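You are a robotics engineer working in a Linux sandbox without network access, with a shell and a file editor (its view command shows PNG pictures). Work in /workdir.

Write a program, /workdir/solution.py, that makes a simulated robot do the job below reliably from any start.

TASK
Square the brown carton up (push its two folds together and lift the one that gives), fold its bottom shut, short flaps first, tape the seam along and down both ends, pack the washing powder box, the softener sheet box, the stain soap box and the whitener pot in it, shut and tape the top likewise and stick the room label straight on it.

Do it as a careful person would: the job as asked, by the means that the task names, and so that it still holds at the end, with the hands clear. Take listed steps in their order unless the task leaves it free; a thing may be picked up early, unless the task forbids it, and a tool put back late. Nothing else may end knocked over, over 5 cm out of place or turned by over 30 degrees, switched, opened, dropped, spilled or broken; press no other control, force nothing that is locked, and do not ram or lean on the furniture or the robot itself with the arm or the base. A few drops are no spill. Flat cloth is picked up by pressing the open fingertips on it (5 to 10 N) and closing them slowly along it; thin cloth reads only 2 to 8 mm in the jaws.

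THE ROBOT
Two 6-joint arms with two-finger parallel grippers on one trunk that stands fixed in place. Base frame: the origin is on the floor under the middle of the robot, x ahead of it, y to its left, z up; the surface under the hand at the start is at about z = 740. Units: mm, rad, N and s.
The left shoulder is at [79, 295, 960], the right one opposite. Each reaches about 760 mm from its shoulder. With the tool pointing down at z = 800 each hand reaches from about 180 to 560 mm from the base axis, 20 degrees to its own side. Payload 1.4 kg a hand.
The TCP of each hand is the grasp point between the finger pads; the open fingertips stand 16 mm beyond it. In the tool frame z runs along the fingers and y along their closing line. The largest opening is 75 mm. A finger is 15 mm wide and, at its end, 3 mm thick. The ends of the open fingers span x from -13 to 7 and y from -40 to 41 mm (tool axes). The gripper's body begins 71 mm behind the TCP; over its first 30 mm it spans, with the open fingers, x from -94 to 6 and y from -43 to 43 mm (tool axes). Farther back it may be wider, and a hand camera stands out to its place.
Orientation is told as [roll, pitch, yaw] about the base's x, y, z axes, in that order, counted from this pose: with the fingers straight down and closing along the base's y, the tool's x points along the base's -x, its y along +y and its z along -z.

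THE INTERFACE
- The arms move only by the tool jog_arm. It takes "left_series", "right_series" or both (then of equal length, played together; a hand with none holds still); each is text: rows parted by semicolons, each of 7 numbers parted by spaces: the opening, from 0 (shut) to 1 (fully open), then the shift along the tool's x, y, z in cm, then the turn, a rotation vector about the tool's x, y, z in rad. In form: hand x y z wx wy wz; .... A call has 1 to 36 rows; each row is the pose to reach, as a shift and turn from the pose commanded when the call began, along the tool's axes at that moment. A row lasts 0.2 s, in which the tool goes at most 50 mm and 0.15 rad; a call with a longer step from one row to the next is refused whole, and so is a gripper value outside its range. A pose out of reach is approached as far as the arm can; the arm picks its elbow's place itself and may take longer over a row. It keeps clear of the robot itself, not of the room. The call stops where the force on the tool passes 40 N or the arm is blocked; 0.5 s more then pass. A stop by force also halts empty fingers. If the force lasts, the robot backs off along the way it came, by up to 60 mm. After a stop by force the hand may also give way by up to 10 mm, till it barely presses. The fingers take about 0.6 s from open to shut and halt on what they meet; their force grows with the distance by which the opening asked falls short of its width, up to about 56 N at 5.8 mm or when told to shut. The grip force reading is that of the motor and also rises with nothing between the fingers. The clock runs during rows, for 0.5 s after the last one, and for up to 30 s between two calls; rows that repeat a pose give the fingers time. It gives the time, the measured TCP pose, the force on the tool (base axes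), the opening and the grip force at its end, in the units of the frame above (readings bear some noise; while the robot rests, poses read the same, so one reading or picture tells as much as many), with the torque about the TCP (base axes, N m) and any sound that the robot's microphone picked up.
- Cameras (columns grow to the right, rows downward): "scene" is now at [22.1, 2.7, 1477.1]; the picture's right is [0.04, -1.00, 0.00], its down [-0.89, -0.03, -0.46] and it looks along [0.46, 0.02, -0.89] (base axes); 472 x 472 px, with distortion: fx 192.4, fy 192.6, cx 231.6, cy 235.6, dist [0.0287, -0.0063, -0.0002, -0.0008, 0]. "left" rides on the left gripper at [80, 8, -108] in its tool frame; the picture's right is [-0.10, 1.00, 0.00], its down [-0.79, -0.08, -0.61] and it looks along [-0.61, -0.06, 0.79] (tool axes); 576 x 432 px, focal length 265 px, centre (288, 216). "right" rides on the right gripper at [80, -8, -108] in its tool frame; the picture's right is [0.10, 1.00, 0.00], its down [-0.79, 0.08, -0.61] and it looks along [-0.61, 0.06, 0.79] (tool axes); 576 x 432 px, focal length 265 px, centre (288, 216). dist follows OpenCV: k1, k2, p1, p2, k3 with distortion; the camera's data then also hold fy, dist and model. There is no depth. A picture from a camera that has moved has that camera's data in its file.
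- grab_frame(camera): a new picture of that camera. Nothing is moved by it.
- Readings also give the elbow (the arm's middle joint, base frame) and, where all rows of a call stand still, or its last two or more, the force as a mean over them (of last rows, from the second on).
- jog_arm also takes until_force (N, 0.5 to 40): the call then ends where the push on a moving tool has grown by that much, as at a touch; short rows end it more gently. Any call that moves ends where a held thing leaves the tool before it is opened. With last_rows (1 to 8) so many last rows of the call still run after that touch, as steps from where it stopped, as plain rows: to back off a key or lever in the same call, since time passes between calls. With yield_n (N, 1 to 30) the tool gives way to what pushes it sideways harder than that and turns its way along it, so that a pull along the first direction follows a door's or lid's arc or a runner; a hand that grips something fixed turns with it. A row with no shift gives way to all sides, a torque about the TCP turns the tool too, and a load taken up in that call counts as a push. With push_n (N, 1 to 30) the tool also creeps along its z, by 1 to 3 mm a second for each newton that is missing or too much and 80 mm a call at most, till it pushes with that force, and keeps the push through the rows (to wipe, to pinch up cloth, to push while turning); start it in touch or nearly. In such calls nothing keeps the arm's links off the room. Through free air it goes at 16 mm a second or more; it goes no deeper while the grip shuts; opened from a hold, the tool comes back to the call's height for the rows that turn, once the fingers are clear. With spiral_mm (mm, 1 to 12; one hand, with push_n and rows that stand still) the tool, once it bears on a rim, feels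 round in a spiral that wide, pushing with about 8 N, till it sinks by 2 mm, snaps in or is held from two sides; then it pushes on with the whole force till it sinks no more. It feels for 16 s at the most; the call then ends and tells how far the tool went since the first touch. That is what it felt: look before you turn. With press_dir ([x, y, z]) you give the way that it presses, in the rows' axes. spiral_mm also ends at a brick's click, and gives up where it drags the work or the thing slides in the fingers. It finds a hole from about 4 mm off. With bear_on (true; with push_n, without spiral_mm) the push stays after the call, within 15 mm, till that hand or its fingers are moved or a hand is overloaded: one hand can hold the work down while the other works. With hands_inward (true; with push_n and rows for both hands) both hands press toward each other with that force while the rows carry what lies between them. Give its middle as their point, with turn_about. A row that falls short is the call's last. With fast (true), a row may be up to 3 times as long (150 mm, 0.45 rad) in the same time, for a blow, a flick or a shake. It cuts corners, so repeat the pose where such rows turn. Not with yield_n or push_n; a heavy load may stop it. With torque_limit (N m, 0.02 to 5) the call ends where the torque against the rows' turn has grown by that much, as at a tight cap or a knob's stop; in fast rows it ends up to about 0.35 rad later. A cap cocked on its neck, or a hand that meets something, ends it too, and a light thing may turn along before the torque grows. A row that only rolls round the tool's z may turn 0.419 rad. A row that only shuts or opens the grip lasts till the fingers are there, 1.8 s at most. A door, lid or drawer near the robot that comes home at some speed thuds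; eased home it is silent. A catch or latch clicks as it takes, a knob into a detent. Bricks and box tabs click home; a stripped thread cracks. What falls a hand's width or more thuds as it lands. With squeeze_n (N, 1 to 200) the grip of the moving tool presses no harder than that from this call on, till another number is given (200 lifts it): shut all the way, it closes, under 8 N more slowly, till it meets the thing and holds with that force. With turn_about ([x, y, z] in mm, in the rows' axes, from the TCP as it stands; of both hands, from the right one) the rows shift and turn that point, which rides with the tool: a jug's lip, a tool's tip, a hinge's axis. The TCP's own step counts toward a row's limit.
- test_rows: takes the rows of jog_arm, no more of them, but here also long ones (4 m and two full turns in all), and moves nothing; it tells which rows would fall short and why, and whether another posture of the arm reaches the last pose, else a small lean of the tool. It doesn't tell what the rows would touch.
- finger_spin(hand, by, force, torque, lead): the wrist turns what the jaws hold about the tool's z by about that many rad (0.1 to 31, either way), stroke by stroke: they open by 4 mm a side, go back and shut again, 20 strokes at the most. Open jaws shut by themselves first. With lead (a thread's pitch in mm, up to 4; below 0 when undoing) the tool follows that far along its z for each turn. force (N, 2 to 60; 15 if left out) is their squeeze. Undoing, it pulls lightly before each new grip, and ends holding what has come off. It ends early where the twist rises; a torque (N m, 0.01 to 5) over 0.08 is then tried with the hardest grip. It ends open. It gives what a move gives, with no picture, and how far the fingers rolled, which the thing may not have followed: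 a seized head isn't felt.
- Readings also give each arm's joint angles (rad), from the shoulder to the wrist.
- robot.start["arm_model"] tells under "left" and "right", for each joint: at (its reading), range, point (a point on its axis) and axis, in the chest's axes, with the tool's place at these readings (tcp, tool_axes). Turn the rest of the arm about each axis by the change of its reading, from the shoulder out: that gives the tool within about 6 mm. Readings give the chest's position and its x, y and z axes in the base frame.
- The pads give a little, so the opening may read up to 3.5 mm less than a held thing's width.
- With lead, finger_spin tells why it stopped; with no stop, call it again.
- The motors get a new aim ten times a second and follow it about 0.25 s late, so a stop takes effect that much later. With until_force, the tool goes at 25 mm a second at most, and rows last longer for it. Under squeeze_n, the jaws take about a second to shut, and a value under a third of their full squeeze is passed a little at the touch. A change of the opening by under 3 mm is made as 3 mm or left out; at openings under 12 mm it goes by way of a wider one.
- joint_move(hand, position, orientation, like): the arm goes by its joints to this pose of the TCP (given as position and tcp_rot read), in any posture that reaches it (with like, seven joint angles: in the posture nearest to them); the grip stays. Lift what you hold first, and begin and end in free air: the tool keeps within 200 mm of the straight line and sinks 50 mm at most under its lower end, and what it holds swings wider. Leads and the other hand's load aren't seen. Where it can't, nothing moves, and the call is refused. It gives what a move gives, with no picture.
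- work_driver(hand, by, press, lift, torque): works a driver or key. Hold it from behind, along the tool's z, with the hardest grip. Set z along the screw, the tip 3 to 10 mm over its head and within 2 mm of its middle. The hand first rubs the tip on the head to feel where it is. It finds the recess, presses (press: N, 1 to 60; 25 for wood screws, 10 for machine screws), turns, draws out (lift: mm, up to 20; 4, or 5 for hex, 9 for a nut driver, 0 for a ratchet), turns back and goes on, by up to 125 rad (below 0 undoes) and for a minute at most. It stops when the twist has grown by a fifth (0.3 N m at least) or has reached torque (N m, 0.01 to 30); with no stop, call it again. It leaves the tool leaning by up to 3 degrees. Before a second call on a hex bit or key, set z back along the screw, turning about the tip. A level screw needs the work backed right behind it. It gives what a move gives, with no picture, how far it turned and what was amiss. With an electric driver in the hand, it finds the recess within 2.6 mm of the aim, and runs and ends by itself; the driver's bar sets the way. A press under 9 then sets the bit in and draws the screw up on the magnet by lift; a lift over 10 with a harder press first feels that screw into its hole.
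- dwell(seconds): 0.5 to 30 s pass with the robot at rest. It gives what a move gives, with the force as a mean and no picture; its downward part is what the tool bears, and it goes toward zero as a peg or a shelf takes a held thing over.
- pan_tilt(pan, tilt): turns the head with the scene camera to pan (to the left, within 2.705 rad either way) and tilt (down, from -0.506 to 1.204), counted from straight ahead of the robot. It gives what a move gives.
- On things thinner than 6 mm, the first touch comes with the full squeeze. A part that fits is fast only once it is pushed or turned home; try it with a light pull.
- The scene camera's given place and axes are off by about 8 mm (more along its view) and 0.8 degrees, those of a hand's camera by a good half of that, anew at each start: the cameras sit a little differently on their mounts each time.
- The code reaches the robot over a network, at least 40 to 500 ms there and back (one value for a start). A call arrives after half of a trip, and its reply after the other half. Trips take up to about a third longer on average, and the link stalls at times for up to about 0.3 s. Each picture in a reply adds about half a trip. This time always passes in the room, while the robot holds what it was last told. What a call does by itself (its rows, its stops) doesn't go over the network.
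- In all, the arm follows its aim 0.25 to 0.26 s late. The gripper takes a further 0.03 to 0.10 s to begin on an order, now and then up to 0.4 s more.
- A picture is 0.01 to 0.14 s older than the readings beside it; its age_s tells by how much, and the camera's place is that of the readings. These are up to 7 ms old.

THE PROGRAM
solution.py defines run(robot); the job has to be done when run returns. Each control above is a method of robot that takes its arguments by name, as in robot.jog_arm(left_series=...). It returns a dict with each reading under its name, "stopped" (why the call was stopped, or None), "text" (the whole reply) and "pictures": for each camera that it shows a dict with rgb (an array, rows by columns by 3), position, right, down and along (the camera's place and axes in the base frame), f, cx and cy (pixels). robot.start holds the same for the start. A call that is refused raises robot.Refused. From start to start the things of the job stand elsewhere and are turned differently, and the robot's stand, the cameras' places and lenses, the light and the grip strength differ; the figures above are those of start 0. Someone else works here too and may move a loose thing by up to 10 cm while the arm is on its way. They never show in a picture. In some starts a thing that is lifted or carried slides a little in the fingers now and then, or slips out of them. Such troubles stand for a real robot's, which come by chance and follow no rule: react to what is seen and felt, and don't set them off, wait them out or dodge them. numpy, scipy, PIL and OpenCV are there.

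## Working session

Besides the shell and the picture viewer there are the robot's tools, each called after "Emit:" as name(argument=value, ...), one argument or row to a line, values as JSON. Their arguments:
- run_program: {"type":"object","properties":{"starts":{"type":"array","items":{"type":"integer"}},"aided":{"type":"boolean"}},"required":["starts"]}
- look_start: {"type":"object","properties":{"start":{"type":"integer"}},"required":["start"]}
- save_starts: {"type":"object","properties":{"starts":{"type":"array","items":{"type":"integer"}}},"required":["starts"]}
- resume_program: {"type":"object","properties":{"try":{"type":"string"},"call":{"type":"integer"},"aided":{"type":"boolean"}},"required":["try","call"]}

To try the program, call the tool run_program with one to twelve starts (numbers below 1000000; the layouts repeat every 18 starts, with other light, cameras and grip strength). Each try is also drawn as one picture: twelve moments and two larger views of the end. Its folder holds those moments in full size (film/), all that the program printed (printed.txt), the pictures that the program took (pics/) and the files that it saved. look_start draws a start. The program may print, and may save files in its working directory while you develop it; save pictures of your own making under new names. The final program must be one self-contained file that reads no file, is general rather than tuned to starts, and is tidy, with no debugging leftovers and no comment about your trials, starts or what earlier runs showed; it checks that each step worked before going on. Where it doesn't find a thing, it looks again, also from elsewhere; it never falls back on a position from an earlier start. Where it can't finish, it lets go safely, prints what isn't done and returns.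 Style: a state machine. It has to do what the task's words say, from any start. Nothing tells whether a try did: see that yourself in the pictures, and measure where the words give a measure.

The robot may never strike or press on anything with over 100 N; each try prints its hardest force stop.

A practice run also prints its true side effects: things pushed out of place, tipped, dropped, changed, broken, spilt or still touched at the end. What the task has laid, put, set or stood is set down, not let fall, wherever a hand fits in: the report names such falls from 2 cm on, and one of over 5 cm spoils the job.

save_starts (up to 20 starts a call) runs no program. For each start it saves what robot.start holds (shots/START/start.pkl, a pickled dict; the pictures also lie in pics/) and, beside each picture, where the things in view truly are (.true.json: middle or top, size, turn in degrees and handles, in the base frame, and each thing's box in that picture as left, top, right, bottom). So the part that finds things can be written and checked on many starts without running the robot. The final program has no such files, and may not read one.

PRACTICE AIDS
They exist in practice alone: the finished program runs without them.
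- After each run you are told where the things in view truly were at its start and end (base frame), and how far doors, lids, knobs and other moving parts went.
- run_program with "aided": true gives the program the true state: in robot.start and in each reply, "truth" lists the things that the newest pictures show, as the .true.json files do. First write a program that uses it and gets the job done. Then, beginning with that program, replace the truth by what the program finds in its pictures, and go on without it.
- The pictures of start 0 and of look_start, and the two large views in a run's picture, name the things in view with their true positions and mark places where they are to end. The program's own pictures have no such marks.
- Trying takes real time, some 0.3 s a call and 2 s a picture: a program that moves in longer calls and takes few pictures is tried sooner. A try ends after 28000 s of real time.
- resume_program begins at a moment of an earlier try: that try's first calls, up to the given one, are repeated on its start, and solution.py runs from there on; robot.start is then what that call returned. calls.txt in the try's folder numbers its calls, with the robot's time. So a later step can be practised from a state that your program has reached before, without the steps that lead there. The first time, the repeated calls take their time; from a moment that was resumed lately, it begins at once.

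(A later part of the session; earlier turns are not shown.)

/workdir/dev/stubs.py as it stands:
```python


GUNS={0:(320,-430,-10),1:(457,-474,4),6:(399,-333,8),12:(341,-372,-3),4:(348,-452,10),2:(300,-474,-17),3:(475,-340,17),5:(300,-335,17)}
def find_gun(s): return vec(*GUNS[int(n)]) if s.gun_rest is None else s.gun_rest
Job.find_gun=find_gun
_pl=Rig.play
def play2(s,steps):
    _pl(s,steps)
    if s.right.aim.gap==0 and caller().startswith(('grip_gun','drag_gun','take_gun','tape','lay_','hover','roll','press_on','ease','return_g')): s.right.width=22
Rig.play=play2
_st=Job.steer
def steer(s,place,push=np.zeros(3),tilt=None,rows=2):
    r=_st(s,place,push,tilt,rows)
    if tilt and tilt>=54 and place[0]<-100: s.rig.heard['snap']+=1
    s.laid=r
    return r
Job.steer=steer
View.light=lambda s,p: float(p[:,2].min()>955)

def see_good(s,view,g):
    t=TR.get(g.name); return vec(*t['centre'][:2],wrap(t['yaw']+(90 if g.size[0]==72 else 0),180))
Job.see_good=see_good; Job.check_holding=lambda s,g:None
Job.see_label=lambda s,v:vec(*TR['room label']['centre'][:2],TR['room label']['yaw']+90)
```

```bash
cd /workdir && cat src/e_tape.py src/f_turn.py
```

```text
    # ------------------------------------------------------------ the tape gun

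    def see_gun(self, views, guess, spread):
        fit = fit_outlines(lambda x: gun_scene(views, lying_gun(*x)), guess, spread,
                           (5, 3, 3) if views[0].from_above else (30, 20, 12, 8, 5, 3))
        return fit.x if fit.good(0.2, 18) else None

    def find_gun(self):
        """Where the gun lies on its side: x, y and yaw."""
        view = self.rig.snap('scene')
        guesses = []
        for points in view.patches(ORANGE, GUN_LEVEL + 24, 3000)[:3]:
            hub = (points.min(0) + points.max(0)) / 2
            guesses += [np.r_[(hub - rz(yaw) @ HUB)[:2] + (x, y), yaw]
                        for x, y, yaw in grid((-20, 0, 20), (-20, 0, 20), range(-180, 180, 10))]
        if guesses:
            best = best_overlap(lambda x: gun_scene([view], lying_gun(*x))[:1], guesses)
            found = self.see_gun([view], best, (15, 15, 8))
            if found is not None:
                return found
        raise Trouble('the tape gun is not to be seen')

    def grip_gun(self, place, grip):
        """Close the right hand on the gun's handle; gives where the gun lies."""
        rig = self.rig
        above = lying_gun(*place).carry(grip).shifted(75 * UP, gap=OPEN)
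        rig.travel(self.blocks(), right=above)
        place = self.see_gun([rig.snap('right')], place, (15, 15, 6))
        if place is None:
            raise Trouble('the tape gun is not where it was')
        aim = replace(lying_gun(*place).carry(grip), gap=60)
        rig.move(pace=25, hold=0, right=aim.shifted(25 * UP))
        rig.follow(2, right=[aim])
        rig.move(rows=4, right=replace(self.right.aim, gap=PINCH))
        if not 18 < self.right.width < 27:
            raise Trouble('the right hand missed the handle')
        return place

    def let_go_of_gun(self):
        self.right.carry()
        self.hold = None
        aim = replace(self.right.now(), gap=60)
        self.rig.move(rows=3, hold=0, right=aim)
        self.rig.move(pace=25, right=aim.shifted(100 * UP))

    def drag_gun(self, place, goal):
        """Slide and turn the gun on the table."""
        place = self.grip_gun(place, DRAG_GRIP)
        grip = lying_gun(*place).inverse().carry(replace(self.right.now(), gap=PINCH))
        way = [lying_gun(*(place + (goal - place) * t)).carry(grip) for t in np.linspace(0, 1, 9)[1:]]
        self.rig.move(pace=20, hold=0, right=way)
        self.rig.follow(2, right=way[-1:])
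        self.let_go_of_gun()

    def see_hold(self, lifted=True):
        """Find how the gun sits in the right hand: how deep while it lies flat, how it has turned when lifted."""
        view, hand = self.rig.snap('right'), self.right.now()
        before = self.hold if lifted else WORK_GRIP.inverse()

        def slid(x):
            turn = from_rotvec(np.radians(x[3:]))
            return before.carry(Aim(HANDLE - turn @ HANDLE + x[:3], turn))

        fit = fit_outlines(lambda x: gun_scene([view], hand.carry(slid(x))), np.zeros(6),
                           (4, 1, 0.7, 1, 2.5, 2) if lifted else (10, 1, 6, 1, 0.4, 2), (45, 30, 20, 12, 8, 5, 3))
        if not fit.good(0.3, 15):
            raise Trouble('the gun sits badly in the hand')
        self.hold = hold = slid(fit.x)
        self.right.carry(hold.p + GUN_POINTS @ hold.R.T, GUN_WEIGHT, hold.at(20 * EX), hold.at(ROLLER))

    def off_feeder(self, place, overhang=0):
        """How far the gun, lying at a place, is from the label's feeder."""
        if self.label is None:
            return 100
        gun = lying_gun(*place)
        return feeder_block(lying_label(*self.label), overhang).distance(gun.p + GUN_POINTS @ gun.R.T).min()

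    def lifting_room(self, place):
        return min(self.off_feeder(place, 30) - 10,
                   self.right.room(lying_gun(*place).carry(WORK_GRIP), self.rig.fixed))

    def rest_for_gun(self):
        """A place to which the gun can be slid, turned so that the wrist can roll it round the carton."""
        home = self.gun_home
        wish = np.clip(home[:2], (330, -470), (390, -430))

        def turned(x, y, more):
            return vec(x, y, heading(vec(x - 80, y + 245)) + 85 + more)

        def cost(option):
            place = turned(*option)
            way = min(self.off_feeder(home + (place - home) * t) for t in (0.1, 0.2, 0.35, 0.5, 0.7))
            lacks = vec(min(25, self.off_feeder(home)) - way, 32 - self.lifting_room(place),
                        22 - self.right.room(lying_gun(*place).carry(DRAG_GRIP), self.rig.fixed))
            return norm(place[:2] - wish) + abs(option[2]) + 8 * np.maximum(lacks, 0).sum()

        return turned(*min(grid(range(270, 400, 20), range(-510, -360, 20), (-12, 0, 12)), key=cost))

    def take_gun(self):
        """Pick up the gun, after sliding it to where that can be done."""
        rig = self.rig
        self.park('right')
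        place = self.find_gun()
        if self.gun_home is None:
            self.gun_home = place
            self.gun_rest = self.rest_for_gun()
        if self.lifting_room(place) < 20:
            self.drag_gun(place, self.gun_rest)
            place = self.gun_rest
        self.grip_gun(place, WORK_GRIP)
        self.see_hold(lifted=False)
        rig.move(pace=20, right=self.right.aim.shifted(110 * UP))
        self.check_gun()
        return self.tape_far_end

    def check_gun(self):
        if self.right.width < 15:
            raise Trouble('the gun slipped out of the hand')

    def lay_gun_down(self):
        rig = self.rig
        aim = replace(lying_gun(*self.gun_rest).carry(self.hold.inverse()), gap=PINCH)
        rig.travel(self.blocks(), right=aim.shifted(100 * UP))
        rig.move(pace=20, hold=0, right=aim.shifted(20 * UP))
        rig.move(rows=4, right=replace(aim, load=np.r_[-5 * UP, 0, 0, 0]))
        self.let_go_of_gun()
        return self.return_gun if self.packed else self.tip_over

    def return_gun(self):
        """Slide the gun back to its place, stopping a little short if the feeder is close."""
        short = np.clip(24 - self.off_feeder(self.gun_home), 0, 18)
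        self.drag_gun(self.gun_rest, self.gun_home - short * EX)
        return self.take_label

    # ------------------------------------------------------------ taping

    def roller_at(self, place, push=np.zeros(3), tilt=None):
        """The gun with its roller's axis at a place given from the middle of the seam."""
        carton, (x, _, z) = self.carton, place
        if tilt is None:
            tilt = np.interp(x, (-124, -100, 50, 110, 124), (36, 39, 70, 76, 82)) + max(0, -z) / 10 * (x > 0)
        R, push = carton.R @ ry(tilt) @ rx(90), carton.R @ push
        lever = R @ (ROLLER - HANDLE)
        self.give = np.cross(np.cross(lever, push), lever) / 1000 / GRIP_STIFFNESS
        return put(carton.at(*(place + LID * UP + self.roller_shift)) + self.give, R @ self.hold.R.T, PINCH, push,
                   self.hold.at(ROLLER))

    def roller_now(self):
        place = self.right.now().at(self.hold.at(ROLLER)) - self.give
        return (place - self.carton.centre) @ self.carton.R - LID * UP - self.roller_shift

    def steer(self, place, push=np.zeros(3), tilt=None, rows=2):
        """One step with the gun, while the left hand takes up its push along the seam."""
        aims, rips = dict(right=self.roller_at(place, push, tilt)), self.rig.heard['rip']
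        if self.brace:
            aims['left'] = self.brace(-0.8 * push[0])
            self.left.extra = np.zeros(3)
        self.rig.track(rows=rows, pressing=True, **aims)
        self.check_gun()
        now = self.roller_now()
        if self.rig.heard['rip'] > rips:
            self.laid = now
        return now

    def hover(self, *places):
        """Take the roller through the air."""
        for place in places:
            now = self.steer(vec(*place))
        for _ in range(2):
            if norm(now - places[-1]) > 5:
                now = self.steer(vec(*places[-1]))

    def press_on(self, place, inward):
        self.steer(place, 2.5 * inward)
        self.laid = self.steer(place, TAPE_PRESS * inward, rows=3)
        return self.laid

    def ease(self, back):
        """Take the load off the roller where it is."""
        self.right.extra = np.zeros(3)
        return self.steer(self.roller_now() + 3 * back, rows=5)

    def roll(self, end, inward):
        """Roll tape on up to the end. It is heard as it goes down; where it is not, the roller is off the seam."""
        way, sidesteps = np.cross(EY, inward), [10, -20, 30, -40]
        left = (end - self.roller_now()) @ way
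        for _ in range(40):
            left = max(0, left - (22 if left > 45 else 11))
            now = self.steer(end - left * way, TAPE_PRESS * inward + 1.2 * way)
            if self.rig.heard['snap']:
                raise Trouble('the tape tore')
            if (now - end) @ inward > 25:
                return now
            if (now - self.laid) @ way > 29:
                if not sidesteps:
                    raise Trouble('the tape does not stick')
                left = (end - self.laid) @ way
                self.ease(-way)
                self.roller_shift[1] += sidesteps.pop(0)
                self.hover(end - left * way - 7 * inward)
                self.press_on(end - left * way, inward)
            elif (now - end) @ way > -4:
                return now
        raise Trouble('the roller does not get on')

    def sight_past_gun(self):
        view, gun = self.rig.snap('scene'), self.right.now().carry(self.hold)
        view.hide([gun.p + GUN_POINTS @ gun.R.T], 3)
        carton, fit = self.see_carton([view], self.carton, (8, 2, 1, 0.01))
        if fit.good(0.4):
            self.carton = carton

    def astride(self, z, gap=38, down=0, ahead=0):
        """The left fingers on both long flaps at the near end. Low down, the camera has to clear the robot."""
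        carton = self.carton
        x, turn, dip = (-68, 35, 58) if self.packed else (-78, 0, 52)
        return put(carton.at(x, 0, LID + z), pointing(carton.yaw - turn, dip), gap / cos(turn),
                   carton.R @ vec(ahead, 0, -down))

    def behind(self, z, down=0, ahead=0):
        """The left fingers on the seam at the far end."""
        carton = self.carton
        return put(carton.at(70, 0, LID + z), pointing(carton.yaw - 75, 50), CLOSED, carton.R @ vec(ahead, 0, -down))

    def tape_far_end(self):
        """Hold the long flaps shut and roll tape up the far end."""
        rig, self.roller_shift = self.rig, np.zeros(3)
        rig.travel(self.blocks(), right=self.roller_at(vec(70, 0, 75)))
        self.see_hold()
        rig.travel(self.blocks(), left=self.astride(80, 60))
        rig.follow(1, left=[self.astride(*station) for station in ((45, 60), (30, 56, 4), (15, 44, 9), (0, 38, 15))],
                   pressing=True)
        self.carton = replace(self.carton, upper=(90, 90, 90, 90))
        rig.move(hold=0, right=[self.roller_at(vec(END + 24, 0, 30), tilt=74), self.roller_at(vec(END + 24, 0, -20))])
        self.hover((END + 18, 0, -50), (END + 10, 0, -50))
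        rig.heard.clear()
        self.brace = lambda ahead: self.astride(0, 38, 15, ahead)
        self.press_on(vec(END, 0, -54), -EX)
        self.roller_shift[0] += np.clip(self.roll(vec(END, 0, -13), -EX)[0] - END, -15, 15)
        self.ease(-UP)
        self.brace = None
        return self.tape_seam

    def tape_seam(self):
        """Roll the tape along the seam, while the left hand changes over to behind the gun."""
        rig = self.rig
        self.hover((END + 5, 0, 2), (END, 0, 18), (100, 0, 19))
        self.roller_shift[2] += np.clip(self.press_on(vec(100, 0, 12), -UP)[2] - 12, -15, 15)
        self.roll(vec(78 if self.packed else 50, 0, 12), -UP)
        rig.move(rows=3, left=[self.astride(0), self.astride(35)])
        rig.move(left=self.astride(45).shifted(190 * EY))
        self.stand_back('left')
        self.roller_shift[2] += self.roll(vec(-66, 0, 12), -UP)[2] - 12
        self.sight_past_gun()
        rig.travel(self.blocks(), left=self.behind(50))
        rig.follow(1, left=[self.behind(15), self.behind(0, 15)], pressing=True)
        now = self.roll(vec(-98, 0, 12), -UP)
        self.roller_shift[2] += np.clip(now[2] - 12, -6, 6)
        return self.tape_near_end

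    def tape_near_end(self):
        """Roll the tape down the near end, and tip the gun forward to cut it."""
        rig = self.rig
        if self.ease(EX)[2] > 0:
            self.hover((-END + 8, 0, 18), (-END - 6, 0, 8), (-END - 7, 0, -13))
        else:
            self.hover((-END - 7, 0, -13))
        self.brace = lambda ahead: self.behind(0, 15, ahead)
        self.press_on(vec(-END, 0, -13), EX)
        self.roll(vec(-END, 0, -36), EX)
        for z, tilt in ((-46, 36), (-54, 36), (-54, 39), *((-54, tilt) for tilt in range(44, 75, 5))):
            self.steer(vec(-END, 0, z), TAPE_PRESS * EX, tilt)
            if rig.heard['snap']:
                break
        self.right.extra = np.zeros(3)
        self.steer(vec(-END - 3, 0, -50), tilt=tilt, rows=4)
        self.brace = None
        rig.move(hold=0, right=[self.roller_at(vec(-END - 18, 0, -40), tilt=60),
                                self.roller_at(vec(-END - 18, 0, 45), tilt=65)])
        rig.move(left=[self.behind(0), self.behind(60)])
        self.stand_back('left')
        if not rig.heard['snap']:
            raise Trouble('the tape was not cut')
        return self.lay_gun_down

    # ------------------------------------------------------------ turning the carton over

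    def look_at_carton(self, skew=0.01):
        view = self.rig.snap('scene')
        carton, fit = self.see_carton([view], self.carton, (20, 20, 10, 0.01 if self.packed else skew),
                                      grid((-30, 0, 30), (-30, 0, 30), (-12, 0, 12), [0]))
        if not fit.good(0.35):
            raise Trouble('the carton is not as it should be')
        self.carton = carton
        return view

    def clamp(self, place, yaw, out=0, force=0):
        """The shut fingers of both hands on the long walls. They only hold there if they are nearly level."""
        aims = {}
        for name, arm in self.rig.arms.items():
            side = rz(yaw) @ EY * arm.side
            R = rz(yaw) @ ry(-60) @ frame(vec(0, -arm.side * cos(24), -sin(24)), UP) @ rz(10 * arm.side)
            aims[name] = put(place + side * (SHORT / 2 + 6 + out), R, CLOSED, -force * side)
        return aims

    def tip_over(self):
        """Lift the carton's near end between both hands, and roll it over its far flap onto its far end."""
        rig = self.rig
        self.park('right')
        self.look_at_carton()
        axle, yaw = vec(-55, 0, -2), self.carton.yaw
        start, edge = self.carton.at(*axle), vec(LONG / 2 + CARD, 0, TABLE - STANDING)
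        goal = vec(430, self.spot[1], TABLE + edge[0])
        foot = goal + ry(90) @ edge

        def rolled(angle, lift):
            return self.clamp(foot + ry(angle) @ (axle - edge) + lift * UP, -3, 0, CLAMP_FORCE)

        rig.travel(self.blocks(), **self.clamp(start + 70 * UP, yaw, 60))
        rig.move(hold=0, **self.clamp(start, yaw, 30))
        rig.follow(1, **{name: [aim] for name, aim in self.clamp(start, yaw, 10).items()})
        for aims in (*(self.clamp(start + rise * UP, yaw, 0, CLAMP_FORCE) for rise in (0, 30, 60, 80, 100)),
                     rolled(58, 14), rolled(50, 6), *(rolled(angle, -5) for angle in (54, 63, 72, 81, 90))):
            rig.track(rows=4, pressing=True, **aims)
        end = foot + ry(90) @ (axle - edge)
        rig.move(rows=4, hold=0, **self.clamp(end, -3, 5))
        rig.move(rows=3, hold=0, **self.clamp(end + 10 * UP, -3, 70))
        self.carton = Carton(goal, rz(-3) @ ry(-90), lower=(90, 90, 90, 90))
        self.stand_back()
        view = self.look_at_carton()
        mouth, top = (self.carton.centre + grid(*axes) @ self.carton.R.T
                      for axes in (((65, 80), (-40, 0, 40), [HEIGHT / 2 + FLAP]), ([LONG / 2], (-50, 50), (0, 50, 100))))
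        if view.light(mouth) > 0.6 * view.light(top):
            raise Trouble('the carton did not turn over')
        return self.turn_upright

    def turn_upright(self):
        """Take the carton by its upper flap and set it down on its taped bottom."""
        rig, tube = self.rig, self.carton
        self.take_upper_flap(tube)
        place = self.free_place(vec(420, -20), (10, 40), [(-140, -115, 125, 115)])
        upright = replace(tube, centre=vec(*place, TABLE + LID), R=rz(-15))
        self.swing_up(tube, replace(upright, centre=upright.centre + 35 * UP))
        rig.move(pace=15, right=self.flap_pinch(upright, PINCH))
        self.carton = upright
        self.look_at_carton()
        return self.bend_near_flap_out

    def bend_near_flap_out(self):
        """Bend the near flap outward, so that the hand's camera has room over the carton."""
        rig = self.rig
        rig.travel(self.blocks(), left=self.over_flap(NEAR, 35, 105, CLOSED, -8))
        rig.move(left=self.over_flap(NEAR, 30, 56, CLOSED, -8), hold=0)
        way = [self.over_flap(NEAR, inward, up, CLOSED, -8, 6, -force) for inward, up, force in
               ((8, 56, 0), (-10, 55, 2), (-26, 49, 3), (-39, 39, 4), (-49, 24, 4), (-54, 6, 4), (-54, -12, 4))]
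        rig.follow(left=way, right=self.resisting(self.right, way), repeats=1)
        rig.wait(3)
        rig.move(pace=25, left=[self.over_flap(NEAR, -45, 35, CLOSED, -8), self.over_flap(NEAR, -20, 105, CLOSED, -8)])
        self.carton = replace(self.carton, upper=(-55, 0, 0, 0))
        self.let_go_of_flap()
        self.park('right')
        self.look_into_carton()
        if self.carton.upper[NEAR] > -35:
            raise Trouble('the near flap sprang back')
        return self.pick_good
```

```bash
cd /workdir && cat src/g_pack.py src/h_label.py src/y_recover.py src/z_run.py; cat dev/build.py; cat solution.py
```

```text
    # ------------------------------------------------------------ packing

    def look_into_carton(self):
        """Find the open carton as the left hand sees it."""
        rig = self.rig
        rig.travel(self.blocks(), left=rig.looking(self.left, self.carton.at(-30, 0, 50), tool(0, -15, -25), 330))
        views = [rig.snap('left'), rig.snap('scene')]
        carton, fit = self.see_carton(views, self.carton, (15, 15, 6, 0.01),
                                      grid((-30, 0, 30), (-30, 0, 30), (-10, 0, 10), [0]), [NEAR])
        if not fit.good(0.3):
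            raise Trouble('the open carton is not as it should be')
        self.carton = carton
        return views

    def see_good(self, view, good):
        """Where a good lies in a picture: x, y and yaw, or None."""
        def scene(x):
            pose = good.lying(*x)
            return [(view, placed([good.top()], pose.p, pose.R), (PRINTED, good.colour))]

        length, width, height = good.size
        for points in view.patches(good.colour, TABLE + height, 0.06 * length * width)[:3]:
            guess = np.r_[points.mean(0)[:2], 0]
            for step, turns in ((12, range(-90, 90, 15)), (3, (-8, -4, 0, 4, 8))):
                shifts = np.arange(-3, 4) * step
                guess = best_overlap(scene, guess + grid(shifts, shifts, [0] if good.round else turns))
            fit = fit_outlines(scene, guess, (8, 8, 6), (3, 3) if view.from_above else (10, 6, 4, 3))
            if fit.good(0.4, 6):
                return fit.x
        return None

    def find_good(self, good):
        """Look for a good from above, and if need be with the left hand's camera."""
        rig = self.rig
        self.park('left')
        view = rig.snap('scene')
        for other in GOODS[len(self.packed):]:
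            self.places[other] = self.see_good(view, other)
        for x, y in ((380, 330), (560, 300), (420, 120)):
            if self.places[good] is None:
                rig.travel(self.blocks(), left=rig.looking(self.left, vec(x, y, TABLE), tool(0, -22, -30), 400))
                self.places[good] = self.see_good(rig.snap('left'), good)
        if self.places[good] is None:
            raise Trouble(f'the {good.name} is not to be seen')

    def grip_for(self, good, place):
        """The hold across a good that the arm reaches and that leans most nearly as it must in the carton."""
        blocks = self.rig.fixed + [TABLE_TOP, self.carton.bulk()]
        others = []
        for other, spot in self.places.items():
            if other not in (good, *self.packed) and spot is not None:
                pose = other.lying(*spot)
                others.append(Block(pose.p, pose.R, vec(*other.size) / 2))
        tips = good.lying(*place).at(UP * (good.size[2] / 2 - (22 if good.round else 16)))
        options = []
        for turn, lean, roll in grid(range(0, 360, 20 if good.round else 180), range(-47, 24, 5), (0, -8, 8, -16, 16)):
            Y = rz(place[2] + turn)
            aim = put(tips + Y @ EX * (good.size[0] - good.size[1]) / 5, Y @ tool(roll, lean),
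                      min(OPEN, good.size[1] + 22))
            options.append((abs(lean - PACK_LEAN) + 2 * abs(roll) + abs(wrap(place[2] + turn + 20)) / 30, aim))
        options.sort(key=lambda option: option[0])
        for berth in (24, 13):
            for _, aim in options:
                if (self.left.room(aim, blocks) > 4 and self.left.room(aim.shifted(25 * UP), blocks + others) > 4
                        and self.left.room(aim.shifted(70 * UP), blocks + others) > 10
                        and PLATFORM.distance(np.vstack(self.left.hand_parts(aim))).min() > berth):
                    return aim
        raise Trouble(f'the {good.name} is out of reach')

    def pick_good(self):
        """Take the next good from where it lies."""
        rig, good = self.rig, GOODS[len(self.packed)]
        if self.places.get(good) is None:
            self.find_good(good)
        for _ in range(3):
            guess = self.places[good]
            aim = self.grip_for(good, guess)
            looks = [aim.shifted(rise * UP + aim.R @ vec(back, 0, -25), gap=OPEN)
                     for rise, back in ((70, 22), (85, 10), (100, 0))]
            rig.travel(self.blocks(), left=max(looks, key=lambda look: min(20, self.left.room(look, rig.fixed))))
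            place = self.places[good] = self.see_good(rig.snap('left'), good)
            if place is None:
                raise Trouble(f'the {good.name} is not where it was')
            if norm(place[:2] - guess[:2]) < 25 and abs(wrap(place[2] - guess[2], 180)) < 20:
                break
        aim = self.grip_for(good, place)
        rig.move(pace=25, hold=0, left=aim.shifted(35 * UP))
        rig.follow(2, left=[aim.shifted(25 * UP), aim])
        rig.grip(self.left, GOODS_SQUEEZE)
        hand, pose = self.left.now(), good.lying(*place)
        ahead = np.cross(hand.R[:, 1], UP)
        self.good_hold = hold = hand.inverse().carry(Aim(pose.p, frame(np.cross(ahead, hand.R[:, 1]), ahead)))
        hold.p[1] = 0
        self.left.carry(hold.p + good.corners() @ hold.R.T, 1.0, hold.p)
        self.places[good] = None
        self.check_holding(good)
        rig.move(pace=20, left=self.left.aim.shifted(70 * UP))
        self.check_holding(good)
        return self.stow_good

    def check_holding(self, good):
        if abs(self.left.width - good.size[1] + 1) > 6:
            raise Trouble(f'the {good.name} is not in the hand')

    def stow_good(self):
        """Put the good into the carton: two lie side by side out of the far flap's way, and two on them."""
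        rig, good, hold = self.rig, GOODS[len(self.packed)], self.good_hold
        carton, (aside, under) = self.carton, good.seat
        lean = np.clip(np.degrees(np.arcsin(hold.R[0, 2])), -12 - under / 6, -7)

        def over(rise, gap=PINCH, press=0):
            high = ramp(rise + under, 90, 225)
            R = carton.R @ rx(np.sign(aside) * 12) @ tool(0, lean + (-30 - lean) * high)
            foot = carton.at(-14 - 23 * high, aside * (1 - 0.6 * ramp(rise, 45, 100)),
                             under + rise - FLOOR)
            depth = (R @ hold.p)[2] - (self.left.carried @ R.T)[:, 2].min()
            return put(foot + depth * UP, R, gap, -press * UP, hold.p)

        rig.travel(self.blocks(), left=over(225 - under))
        self.check_holding(good)
        rig.move(pace=25, hold=0, left=[over(160 - under), over(100)])
        rig.follow(1, left=[over(70), over(45)])
        rig.follow(left=[over(22, press=0.5), over(8, press=1), over(0, press=3)], rows=3, pressing=True)
        self.check_holding(good)
        way_out = [over(rise, good.size[1] + 9) for rise in (0, 45, 100, 160 - under, 225 - under)]
        self.left.carry()
        self.packed.append(good)
        rig.move(rows=3, left=replace(self.left.now(), gap=way_out[0].gap))
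        rig.move(pace=25, hold=0, left=way_out[1:])
        self.look_into_carton()
        return self.pick_good if len(self.packed) < len(GOODS) else self.shut_top

    def shut_top(self):
        """Take hold of the far flap again."""
        rig, self.pinched_at = self.rig, 10
        rig.settings = dict(squeeze_n=200)
        self.stand_back('left')
        rig.travel([LOW_THINGS] + self.carton.panels(), right=self.flap_pinch(self.carton, 60, 85, 8))
        rig.move(pace=20, hold=0, right=self.flap_pinch(self.carton, 60, 30, 8))
        rig.follow(1, right=[self.flap_pinch(self.carton, 60, 0, 8)])
        self.pinch_flap(self.right)
        self.look_into_carton()
        return self.fold_short_top_flaps

    def fold_short_top_flaps(self):
        """The goods leave no room to crease the near flap, which therefore springs back part of the way."""
        self.fold_near_flap(FOLD_FROM_OUTSIDE + NEAR_HOLDING, [])
        self.fold_far_flap()
        self.leave_short_flaps(58)
        return self.fold_long_top_flaps

    def over_left_wall(self, up, gap, force=0):
        """The left fingers on both sides of the left long flap, so that the inner one comes onto the near flap."""
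        carton = self.carton
        return put(carton.flap_point(LEFT, 0, up, -62), carton.R @ tool(0, -8), gap, -force * UP)

    def fold_long_top_flaps(self):
        """Fold the long flaps one by one. The other hand keeps what is folded down and the carton in its place."""
        rig, along = self.rig, -35
        way = self.on_long_flap('right', LONG_FOLD + ((45, 4, 10), (42, 4, 16)), along)
        rig.travel([LOW_THINGS] + self.carton.panels(), left=self.over_left_wall(100, 64), right=way.pop(0))
        rig.move(pace=25, hold=0, left=self.over_left_wall(50, 64))
        rig.follow(1, left=[self.over_left_wall(up, 64, force) for up, force in ((30, 0), (12, 3), (-5, 4))])
        self.pinch_flap(self.left)
        rig.follow(right=way[:-2], left=self.resisting(self.left, way[:-2]), patience=1)
        rig.follow(right=way[-2:], left=self.resisting(self.left, way[-2:]), pressing=True)
        free = replace(self.left.now(), gap=45)
        rig.move(rows=3, hold=0, left=free)
        rig.move(pace=25, hold=0, left=free.shifted(105 * UP))
        self.carton = replace(self.carton, upper=(90, 90, 90, 0))
        way = self.on_long_flap('left', LONG_FOLD, along)
        rig.travel([LOW_THINGS] + self.carton.panels(), left=way.pop(0))
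        rig.follow(1, left=way, right=self.resisting(self.right, way), patience=1)
        return self.leave_long_flaps(along)

    # ------------------------------------------------------------ the label

    @staticmethod
    def see_label(view):
        """The label on its feeder in a picture from above: x, y and yaw, or None."""
        places = grid(range(350, 820, 7), range(-640, -100, 7), [LABEL_LEVEL])
        likeness = {yaw: label_likeness(view, places, yaw) for yaw in range(-42, 43, 7)}
        yaw = max(likeness, key=lambda turn: likeness[turn].max())
        guess = np.r_[places[likeness[yaw].argmax(), :2], yaw]
        fit = fit_outlines(lambda x: label_scene([view], lying_label(*x)), guess, (6, 6, 5), (3, 3, 3))
        return fit.x if likeness[yaw].max() > 0.12 and fit.good(0.5, 6) else None

    @staticmethod
    def label_grip(label, x, z, gap=PINCH, dip=25):
        """The right fingertips at a place in the label's frame, one over the other and pointing along it."""
        return put(label.at(vec(x, 0, z)), label.R @ pointing(0, dip, -90), gap)

    def take_label(self):
        """Pinch the end of the label that overhangs the feeder, and lift the label off."""
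        rig = self.rig
        self.park('right')
        place = self.see_label(rig.snap('scene'))
        if place is None:
            raise Trouble('the label is not to be seen')
        rig.travel(self.blocks(), right=self.label_grip(lying_label(*place), -75, 75, 50))
        view = rig.snap('right')
        fit = fit_outlines(lambda x: label_scene([view], lying_label(*x)), np.r_[place, 0], (12, 12, 3, 8),
                           (25, 16, 10, 6, 4, 3))
        if not fit.good(0.5, 15):
            raise Trouble('the label is not where it was')
        label = lying_label(*fit.x)
        rig.move(pace=20, hold=0, right=self.label_grip(label, -80, 10, 50))
        rig.follow(1, right=[self.label_grip(label, x, 0, 50) for x in (-70, -55, -41)])
        rig.grip(self.right)
        rig.move(pace=12, right=[self.label_grip(label, -38, 30), self.label_grip(label, -50, 85)])
        if rig.snap('right').light(label.p + grid((20, 35), (-30, -20), [0]) @ label.R.T) > 0.9:
            raise Trouble('the label is still on the feeder')
        hanging = grid([0], (-38, 38), [0]), grid([80], (-38, 38), [-70])
        self.right.carry(np.vstack(hanging) @ pointing(0, 25, -90) + TIP)
        return self.stick_label

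    def dab(self, spot, x, z, force=0, gap=CLOSED):
        """The left fingers over a place on the label."""
        return put(spot.at(vec(x, 0, z)), spot.R @ pointing(-85, 50), gap, -force * UP)

    def stick_label(self):
        """Lay the label on the carton from its free end on, and hold it there while the right hand lets go."""
        rig, carton = self.rig, self.carton
        spot = Aim(carton.at(0, 26, LID - 4), carton.R)
        rig.travel(self.blocks(), right=self.label_grip(spot, -15, 105, dip=30))
        self.right.carry()
        rig.follow(1, right=[self.label_grip(spot, -15, 85, dip=30)])
        rig.follow(right=[self.label_grip(spot, x, z, dip=30) for x, z in
                          ((-15, 72), (-18, 60), (-26, 46), (-34, 32), (-40, 18), (-43, 6))], rows=3)
        rig.snap('right')
        rig.travel(self.blocks(), left=self.dab(spot, 22, 50))
        rig.snap('left')
        rig.follow(left=[self.dab(spot, 22, 15), self.dab(spot, 22, 0, 8)], pressing=True)
        rig.snap('left')
        rig.move(rows=4, right=self.label_grip(spot, -43, 10, 14, 30))
        rig.snap('left')
        rig.move(pace=10, right=self.label_grip(spot, -80, 16, 14, 30))
        rig.snap('left')
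        rig.move(left=self.dab(spot, 22, 50), hold=0)
        self.stand_back('left')
        rig.move(right=self.label_grip(spot, -85, 90, 14, 30), hold=0)
        self.park('right')
        rig.snap('scene')
        return self.press_label

    def press_label(self):
        rig, carton = self.rig, self.carton
        spot = Aim(carton.at(0, 26, LID - 4), carton.R)

        def dab(x, z, force=0):
            return put(spot.at(vec(x, 0, z)), spot.R @ tool(0, -10), 44, -force * UP)

        rig.travel(self.blocks(), left=dab(0, 60))
        for x in (0, 22, 44, -22, -44):
            rig.follow(left=[dab(x, 22)])
            rig.follow(left=[dab(x, 0, 6)], rows=3, pressing=True)
            rig.move(left=dab(x, 22), hold=0)
        rig.move(left=dab(x, 70), hold=0)
        self.park('left')
        rig.snap('scene')
        return None

    # ------------------------------------------------------------ trouble

    def advance(self, step):
        """Do a step and give the next one. After trouble, that is one from which the job can be taken up again."""
        remedies = {self.take_gun: self.retake_gun, self.pick_good: self.pick_again}
        try:
            return step()
        except Trouble as trouble:
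            print(f'{step.__name__}: {trouble}')
            self.tries[step.__name__] += 1
            if self.tries[step.__name__] > 5 or step not in remedies:
                raise
            return remedies[step]

    def retake_gun(self):
        self.let_go_of_gun()
        return self.take_gun

    def pick_again(self):
        self.left.carry()
        self.rig.move(rows=3, left=replace(self.left.now(), gap=OPEN))
        self.rig.move(left=self.left.aim.shifted(max(0, TABLE + 130 - self.left.aim.p[2]) * UP))
        self.places[GOODS[len(self.packed)]] = None
        return self.pick_good

def run(robot):
    job = Job(robot)
    step = job.get_ready
    while step:
        step = step()
"""build.py [final | STOP_AT] [exp]: writes solution.py"""
import sys,glob
src=''.join(open(f).read() for f in sorted(glob.glob('/workdir/src/[a-y]_*.py')))
args=sys.argv[1:]; exp=open('/workdir/dev/exp.py').read() if 'exp' in args else ''
arg=([a for a in args if a!='exp']+[''])[0]
if arg=='final': out=src+open('/workdir/src/z_run.py').read()
else:
    open('/workdir/dev/prog.py','w').write(src+open('/workdir/dev/harness.py').read().replace('@STOP@',arg)+exp)
    out="import sys\nsys.path.insert(0,'/workdir/dev')\nsys.dont_write_bytecode=True\nimport shutil; shutil.copy('/workdir/dev/prog.py','prog.py')\nfrom prog import run\n"
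open('/workdir/solution.py','w').write(out)
import sys
sys.path.insert(0,'/workdir/dev')
sys.dont_write_bytecode=True
import shutil; shutil.copy('/workdir/dev/prog.py','prog.py')
from prog import run
```

```bash
cd /workdir && cat dev/harness.py; cat dev/dry2.py; cat dev/lg.py; cat dev/ed.py; ls runs | tail -20; nproc
```

```text
# ================================================================ practice harness
import glob, os, pickle, sys, time, traceback
np.set_printoptions(precision=1, suppress=True, linewidth=220)
DRY = bool(os.environ.get('DRY'))
STOP_AT = os.environ.get('STOP_AT') or '@STOP@'
LOG = None
def log(*a):
    print(*a, file=LOG, flush=True)
class Dev:
    loud = not os.environ.get('FROM')
    n = 0; truth = []; pics = 0; job = None; clock = 0; reply = None; step = ''; data = []
def T(name):
    for t in Dev.truth:
        if t['name'] in (name, 'brown carton ' + name): return t
def carton_text():
    o = []; head = ''
    for t in Dev.truth:
        n = t['name']
        if n.startswith('brown carton ') and 'now' in t:
            k = ''.join(w[0] if w != 'bottom' else 'B' for w in n.split()[2:]); v = t['now']
            if k == 'bw': k, v = 'lw', 180 - v
            if k == 'rw': k = 'lw'
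            if abs(v) > 2.5 and not any(x.startswith(k + '=') for x in o): o.append('%s=%d' % (k, v))
    f, b, l, r = T('brown carton'), T('back wall'), T('left wall'), T('right wall')
    if f and b: head = 'mid(%d,%d,%d)' % tuple((vec(*f['centre']) + vec(*b['centre'])) / 2)
    elif l and r: head = 'mid(%d,%d,%d)' % tuple((vec(*l['centre']) + vec(*r['centre'])) / 2)
    else: head = ' '.join('%s(%d,%d,%d)' % (k, *t['centre']) for k, t in zip('FBLR', (f, b, l, r)) if t)
    if f: head += ' y%d t%d' % (f['yaw'], f['tilt'])
    if Dev.job and 'label' in Dev.step:
        o = ['%s%s y%d t%d %s' % (t['name'][:6], ints(vec(*t['centre'])), t['yaw'], t.get('tilt', 0), ints(t.get('foot_top_z', []))) for t in Dev.truth if t['name'] == 'room label']
    return head + ' ' + ' '.join(sorted(o))
def true_gun(model):
    t = T('red tape gun')
    if not t or 'handles' not in t: return None
    from scipy.optimize import least_squares
    c, h = vec(*t['centre']), vec(*t['handles'][0])
    def f(w):
        R = from_rotvec(w) @ model.R
        return np.r_[c + R @ vec(-93, -17.5, 0) - h, 2 * (np.degrees(np.arccos(np.clip(R[2, 2], -1, 1))) - t['tilt']), w * 3]
    return Aim(c, from_rotvec(least_squares(f, np.zeros(3)).x) @ model.R)
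def ints(v): return str(np.round(v).astype(int).tolist()).replace(' ', '')
def pushed(arm, point):
    places, axes, p, R = chain(arm.side, arm.q + arm.offset); now = Aim(p, R)
    tau = STIFFNESS * (joints_for(arm.side, *arm.sent)[0] - arm.q - arm.friction * arm.way) - (axes * np.cross(now.at(arm.weight_at) - places, arm.weight * UP)).sum(1) / 1000
    J = np.cross(axes, now.at(point) - places) / 1000; w = 1 / (STIFFNESS * arm.friction)
    return np.linalg.lstsq(np.vstack([J * w[:, None], np.eye(3) / 10]), np.r_[tau * w, 0, 0, 0], rcond=None)[0]
def gun_text():
    job = Dev.job; arm = job.right; g = arm.now().carry(job.hold); t = true_gun(g); C = job.carton; a = arm.aim.carry(job.hold)
    loc = lambda p: (p - C.centre) @ C.R - LID * UP
    s = 'G%s b%.0f roll%.0f f%s' % (ints(job.roller_now()), np.degrees(np.arctan2(-g.R[2, 0], g.R[2, 1])), -np.degrees(np.arcsin((t or g).R[2, 2])), ints(pushed(arm, job.hold.at(ROLLER)) @ C.R))
    if t: s += ' true%s' % ints(loc(t.at(ROLLER)))
    return s
def caller():
    for f in traceback.extract_stack()[::-1]:
        if f.name in vars(Job) and f.name not in ('steer',) and not f.name.startswith('_'): return '%s:%d' % (f.name[:9], f.lineno)
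    return 'exp'
_call = Rig.call
def call(self, control, **a):
    r = _call(self, control, **a); Dev.n += 1
    if 'truth' in r: Dev.truth = r['truth']
    if 'left_position' in r: Dev.reply = {k: v for k, v in r.items() if k not in ('pictures', 'truth')}; Dev.clock = r.get('clock', 0)
    extra = [l[:140] for l in r['text'].split('\n') if not l.startswith(('stops so far', 'clock', 'left_', 'right_', 'left joints', 'right joints', 'chest', 'head'))]
    if control == 'jog_arm' and not DRY: Dev.pending = True
    Dev.last = control, [h for h in self.arms if h + '_series' in a], extra
    if control != 'jog_arm' and control != 'grab_frame' and not DRY: log(Dev.n, caller(), control, a.get('camera', ''), carton_text() if control == 'dwell' else '')
    elif extra and not DRY: log('  #', Dev.n, extra)
    return r
Rig.call = call
_play = Rig.play
def play(self, steps):
    if DRY: dry_check(self, steps)
    try: _play(self, steps)
    finally:
        if not DRY:
            for h in steps[0]:
                a = self.arms[h]; Dev.data.append((Dev.n, caller(), h, joints_for(a.side, *a.sent)[0], a.q.copy(), a.way.copy(), a.friction.copy(), a.aim.load.copy(), a.weight, a.force.copy(), len(steps)))
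        if not DRY and not caller().startswith(('calibrate', 'park', 'stand_bac')):
            o = []
            for h in steps[0]:
                arm = self.arms[h]; n, a = arm.now(), arm.aim
                o.append('%s%s e%s r%.0f w%.0f F%.0f' % (h[0], np.round(n.at(TIP)).astype(int).tolist(), np.round(n.at(TIP) - a.at(TIP)).astype(int).tolist(), np.degrees(norm(to_rotvec(n.R @ a.R.T))), arm.width, norm(arm.force)))
            if Dev.job.hold is not None and 'right' in steps[0]: o[-1 if list(steps[0])[-1] == 'right' else 0] = gun_text()
            log(Dev.n, caller(), *[x.replace(', ', ',') for x in o], carton_text())
Rig.play = play
def dry_check(rig, steps):
    job = Dev.job; o = []
    for h in steps[0]:
        arm = rig.arms[h]; m = [joints_for(arm.side, s[h].p, s[h].R)[1] for s in steps]; r = [min((b.distance(B[:, :3]) - B[:, 3]).min() for b in rig.fixed) for B in (arm.balls(s[h]) for s in steps)]
        if min(m) < .06: i = int(np.argmin(m)); o.append('%s ik %.2f@%d/%d %s' % (h[0], min(m), i, len(m), np.round(joints_for(arm.side, steps[i][h].p, steps[i][h].R)[0], 2).tolist()))
        if min(r) < 10:
            a = steps[int(np.argmin(r))][h]; L = arm.link_balls(a)[3:]
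            D = np.array([[b.distance(P).min() for P in arm.hand_parts(a)][:6] + [999] * (not len(arm.carried)) + [(b.distance(L[:, :3]) - L[:, 3]).min()] for b in rig.fixed]); i, j = np.unravel_index(D.argmin(), D.shape)
            o.append('%s room %d %s-%s' % (h[0], min(r), 'ffbwcgl'[j], 'PMB'[i]))
        ghost = copy.copy(arm); ghost.carried = arm.carried[:0]; C = [Aim(*ghost.command(s[h]), s[h].gap) for s in steps]
        r = [(PLATFORM.distance(B[:, :3]) - B[:, 3]).min() for B in map(ghost.balls, C)]
        if min(r) < 14: o.append('%s cmd %d' % (h[0], min(r)))
        if job.carton and os.environ.get('BOX'):
            r = [min((b.distance(B[:, :3]) - B[:, 3]).min() for b in job.carton.panels()[6:]) for B in (arm.balls(s[h]) for s in steps)]
            if min(r) < 10: o.append('%s box %d' % (h[0], min(r)))
    cur = {h: a.aim for h, a in rig.arms.items()}
    aa = min(ball_gap(*(rig.arms[h].balls({**cur, **s}[h]) for h in cur)) for s in steps[::2] + steps[-1:])
    if aa < 55: o.append('arms %d' % aa)
    if o and Dev.loud: print('   ', caller(), '; '.join(o))
_snap = Rig.snap
def snap(self, camera):
    v = _snap(self, camera)
    if not DRY:
        w = copy.copy(v); w.rgb = v.rgb.astype(np.uint8)
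        pickle.dump((w, Dev.truth, {h: a.now() for h, a in self.arms.items()}, Dev.job.carton, Dev.job.hold), open('view_%03d_%s.pkl' % (Dev.n, camera), 'wb'))
    return v
Rig.snap = snap
_plan = Rig.plan
def plan(self, goals, blocks):
    r = _plan(self, goals, blocks)
    if r[0] < 0: (print if DRY else log)('    plan', caller(), list(goals), 'spare %.0f' % r[0])
    return r
Rig.plan = plan
_fit = fit_outlines
def fit_outlines(scene, guess, *a, **k):
    if DRY: return Fit(np.array(guess, float), 100, 100)
    f = _fit(scene, guess, *a, **k); Dev.pics += 1; ims = []
    for view, faces, _ in scene(f.x)[:3]:
        im = cv2.resize(view.rgb[..., ::-1].astype(np.uint8), None, fx=2, fy=2, interpolation=cv2.INTER_CUBIC); P = view.project(np.vstack(faces)) * 2 + .5
        for q in faces: cv2.polylines(im, [np.int32((view.project(q) * 2 + .5) * 8)], True, (0, 255, 0), 1, cv2.LINE_AA, 3)
        c = np.clip((P.min(0) + P.max(0)) / 2, 0, im.shape[1::-1]); r = int(np.clip(np.ptp(P, axis=0).max() / 2 + 40, 110, 500))
        ims.append(cv2.resize(cv2.getRectSubPix(im, (2 * r, 2 * r), tuple(map(float, c))), (400, 400), interpolation=cv2.INTER_AREA))
    cv2.imwrite('fit_%03d_%02d_%s.jpg' % (Dev.n, Dev.pics, caller().split(':')[0]), np.hstack(ims))
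    log('   fit', caller(), f.x[:33], f.matched, '/', f.expected, carton_text()); return f
_see = Job.see_carton
def see_carton(self, *a, **k):
    c, f = _see(self, *a, **k)
    if not DRY: log('   seen', c.centre, 'yaw %.1f corner %.1f' % (heading(c.R[:, 1]) - 90, c.corner), ints(c.upper), goods_text() if self.packed else '')
    return c, f
Job.see_carton = see_carton
def goods_text(): return ' '.join('%s%s%s' % (t['name'][:4], ints(vec(*t['centre'])), 'y%dt%d' % (t['yaw'], t.get('tilt', 0))) for t in Dev.truth if t['name'] in [g.name for g in GOODS])
_sg = Job.see_good
def see_good(self, view, good):
    x = _sg(self, view, good); t = T(good.name); log('   good', good.name[:4], x, t and (t['centre'], t['yaw'])); return x
Job.see_good = see_good
def signature(r): return np.r_[r['clock'], r['left_joint angles'], r['right_joint angles']]
def run(robot):
    global LOG
    LOG = open('log.txt', 'w'); job = Dev.job = Job(robot); name = 'get_ready'; Dev.truth = robot.start.get('truth', [])
    if robot.start.get('clock', 0) > 1:
        sig = signature(robot.start); found = []
        for f in glob.glob('/workdir/runs/*/ck_*.sig'):
            s = np.loadtxt(f); found.append((abs(s - sig)[1:].max() + abs(s - sig)[0] / 100, -os.path.getmtime(f), f))
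        d, _, f = min(found); print('resume', f[14:], round(d, 3))
        name, Dev.n, state, rig = pickle.load(open(f[:-4] + '.pkl', 'rb')); rig['robot'] = robot
        job.rig.__dict__.update(rig); state = {k: v for k, v in state.items() if k in vars(job)}; job.__dict__.update(state); [(a.read(robot.start), a.__dict__.setdefault('extra', np.zeros(3)), a.__dict__.setdefault('work_point', None)) for a in job.rig.arms.values()]; job.left, job.right = job.rig.left, job.rig.right
        if isinstance(job.rig.heard, list): job.rig.heard = Counter(); name = {'tape_seam': 'tape_far_end'}.get(name, name)
    step = getattr(job, {'pack': 'pick_good'}.get(name, name)); t0 = time.time(); marks = []
    while step and step.__name__ != STOP_AT:
        Dev.step = step.__name__; Dev.loud |= step.__name__ == os.environ.get('FROM')
        log('==', Dev.n, step.__name__, 'clock %.0f' % Dev.clock); marks.append('%s@%d' % (step.__name__, Dev.n))
        try: step = job.advance(step) if hasattr(job, 'advance') else step()
        except Trouble as t: print('TROUBLE', Dev.n, step.__name__, t, carton_text()); log('TROUBLE', t); break
        if step and Dev.reply and not DRY:
            f = 'ck_%03d_%s' % (Dev.n, step.__name__); np.savetxt(f + '.sig', signature(Dev.reply))
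            pickle.dump((step.__name__, Dev.n, {k: v for k, v in vars(job).items() if k not in ('rig', 'left', 'right', 'brace')}, {k: v for k, v in vars(job.rig).items() if k != 'robot'}), open(f + '.pkl', 'wb'))
    if not DRY: pickle.dump(Dev.data, open('data.pkl', 'wb'))
    print(' '.join(marks), 'end@%d' % Dev.n, 'clock %.0f real %.0f' % (Dev.clock, time.time() - t0), carton_text())
"""dry2.py start [first step]: geometric dry run; the arms do as told and things are where they are expected"""
import os,sys,pickle,json,glob; os.environ['DRY']='1'; sys.dont_write_bytecode=True; sys.path.insert(0,'/workdir/dev')
import prog; from prog import *
n=sys.argv[1] if len(sys.argv)>1 else '0'
class Fake:
    class Refused(Exception): pass
    def __init__(s): s.start=pickle.load(open(f'/workdir/shots/{n}/start.pkl','rb')); s.t=0
    def __getattr__(s,c):
        def f(**k):
            s.t+=k.get('seconds',.65)+.2*max(k.get(h+'_series','').count(';')+1 for h in ('left','right')); Dev.clock=s.t
            return dict(text='clock',stopped=None,pictures=s.start['pictures'])
        return f
_p=Rig.play
def play(s,steps):
    _p(s,steps)
    for a in s.arms.values(): a.q=joints_for(a.side,a.aim.p,a.aim.R)[0]-a.offset+PLAY*a.way; a.width=a.aim.gap or 2.6
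Rig.play=play
rb=Fake(); TR={t['name']:t for f in glob.glob(f'/workdir/shots/{n}/pics/*true.json') for t in json.load(open(f))['things']}
def find_flat(s,v):
    if s.spot is not None: return vec(400,-60,0)
    c=TR.get('brown carton',dict(centre=[470,-60,0],yaw=-90)); a=c['yaw']+90; return np.r_[(vec(*c['centre'])-75*rz(a)[:,1])[:2],a]
Job.find_flat=find_flat; Job.map_table=lambda s,v:setattr(s.rig,'fixed',[PLATFORM,MAST,Block(vec(550,-60,740)+ry(40)@vec(40,0,160),ry(40),vec(40,270,170))])
prog.fingertips=lambda v:np.zeros((2,2)); prog.best_overlap=lambda s,c:min(c,key=norm)
if os.path.exists('/workdir/dev/stubs.py'): exec(open('/workdir/dev/stubs.py').read())
if os.environ.get('CK'):
    f=glob.glob('/workdir/runs/'+os.environ['CK']+'*.pkl')[0]; _i=Job.__init__
    def init(s,robot):
        _i(s,robot); name,_,state,rg=pickle.load(open(f,'rb')); rg['robot']=robot; s.rig.__dict__.update(rg); s.__dict__.update(state); s.left,s.right=s.rig.left,s.rig.right
        s.get_ready=getattr(s,name)
    Job.__init__=init
os.chdir('/tmp'); run(rb)
"""lg.py RUN STEP [n lines] [skip]: compact log"""
import sys,re,glob
f=glob.glob('/workdir/runs/*%s/log.txt'%sys.argv[1])[-1]; L=open(f).read().split('\n')
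i=[k for k,l in enumerate(L) if l.startswith('==') and sys.argv[2] in l]; i=i[0] if i else 0
n=int(sys.argv[3]) if len(sys.argv)>3 else 40; i+=int(sys.argv[4]) if len(sys.argv)>4 else 0
for l in L[i:i+n]:
    if "['taken']" in l: continue
    l=re.sub(r' [a-z]Bf=(89|90)| lw=89| t90','',l) if 'tf=' in l else l
    print(re.sub(r' r\d+ ',' ',re.sub(r'^(\d+) \w+:\d+',r'\1',l)).replace('mid','')[:230])
def sub(f,*pairs):
    f='/workdir/src/'+f; s=open(f).read()
    for a,b in pairs:
        assert s.count(a)==1,(f,s.count(a),a)
        s=s.replace(a,b)
    open(f,'w').write(s)
def cut(f,a,b,new):
    f='/workdir/src/'+f; s=open(f).read(); i=s.index(a); j=s.index(b,i) if b else len(s)
    open(f,'w').write(s[:i]+new+s[j:])
113_start4
114_start1
114_start13
114_start16
114_start4
114_start7
114_start9
115_start1
115_start16
115_start4
115_start9
116_start1
116_start16
116_start4
116_start9
117_start4
118_start16
119_start16
119_start4
120_start16
2
```

```bash
cd /workdir && ls runs/116_start1 | grep -v -E '^(view_|fit_|ck_)' ; tail -3 runs/116_start1/calls.txt | cut -c1-300; cat runs/116_start1/printed.txt | cut -c1-600; grep -l -E "was moved|not where it was" runs/*/printed.txt | head -20; grep -h -E "TROUBLE|^[a-z_]+: " runs/1*/printed.txt | cut -c1-110 | sed -E 's/TROUBLE [0-9]+ //; s/(mid|[FBLR])\(.*//' | sort | uniq -c | sort -rn | head -20; cat dev/stubs.py
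```

```text
calls.txt
data.pkl
film
film.png
log.txt
pics
printed.txt
prog.py
solution.py
267 501.4 s jog_arm
268 506.3 s jog_arm
269 506.4 s grab_frame
tip_over: the carton did not turn over
TROUBLE 269 tip_over the carton did not turn over mid(435,-27,790) y-5 t90 bBf=90 fBf=90 lw=88
get_ready@0 calibrate@5 place_flat@38 open_carton@55 stand_up@79 square_up@86 fold_short_flaps@96 fold_long_flaps@139 take_gun@154 tape_far_end@173 tape_seam@195 tape_near_end@224 lay_gun_down@241 tip_over@247 end@269 clock 506 real 615 mid(435,-27,790) y-5 t90 bBf=90 fBf=90 lw=88
runs/084_start6/printed.txt
runs/085_start4/printed.txt
runs/086_start9/printed.txt
runs/097_start4/printed.txt
runs/114_start16/printed.txt
      7 fold_short_flaps: something is in the way of a hand
      7 fold_short_flaps something is in the way of a hand 
      6 pick_good: something is in the way of a hand
      5 fold_long_top_flaps: something is in the way of a hand
      5 fold_long_top_flaps something is in the way of a hand 
      2 fold_long_flaps: something is in the way of a hand
      2 fold_long_flaps something is in the way of a hand 
      1 tip_over: the carton did not turn over
      1 tip_over the carton did not turn over 
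      1 tape_seam: the roller does not get on
      1 tape_seam the roller does not get on 
      1 tape_seam the arm was stopped: stopped in row 2 (right hand): the force on the tool passed its lim
      1 tape_near_end: the tape tore
      1 tape_near_end the tape tore 
      1 tape_far_end the tape does not stick 
      1 tape_far_end the gun sits badly in the hand 
      1 take_label: the right hand cannot reach [ 715. -455.  920.]
      1 take_label the right hand cannot reach [ 715. -455.  920.] room l[724,-442,824] y-113 t0 label [745
      1 pick_good: the washing powder box is not in the hand
      1 pick_good: the softener sheet box is not in the hand


GUNS={0:(320,-430,-10),1:(457,-474,4),6:(399,-333,8),12:(341,-372,-3),4:(348,-452,10),2:(300,-474,-17),3:(475,-340,17),5:(300,-335,17)}
def find_gun(s): return vec(*GUNS[int(n)]) if s.gun_rest is None else s.gun_rest
Job.find_gun=find_gun
_pl=Rig.play
def play2(s,steps):
    _pl(s,steps)
    if s.right.aim.gap==0 and caller().startswith(('grip_gun','drag_gun','take_gun','tape','lay_','hover','roll','press_on','ease','return_g')): s.right.width=22
Rig.play=play2
_st=Job.steer
def steer(s,place,push=np.zeros(3),tilt=None,rows=2):
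    r=_st(s,place,push,tilt,rows)
    if tilt and tilt>=54 and place[0]<-100: s.rig.heard['snap']+=1
    s.laid=r
    return r
Job.steer=steer
View.light=lambda s,p: float(p[:,2].min()>955)

def see_good(s,view,g):
    t=TR.get(g.name); return vec(*t['centre'][:2],wrap(t['yaw']+(90 if g.size[0]==72 else 0),180))
Job.see_good=see_good; Job.check_holding=lambda s,g:None
Job.see_label=lambda s,v:vec(*TR['room label']['centre'][:2],TR['room label']['yaw']+90)
```

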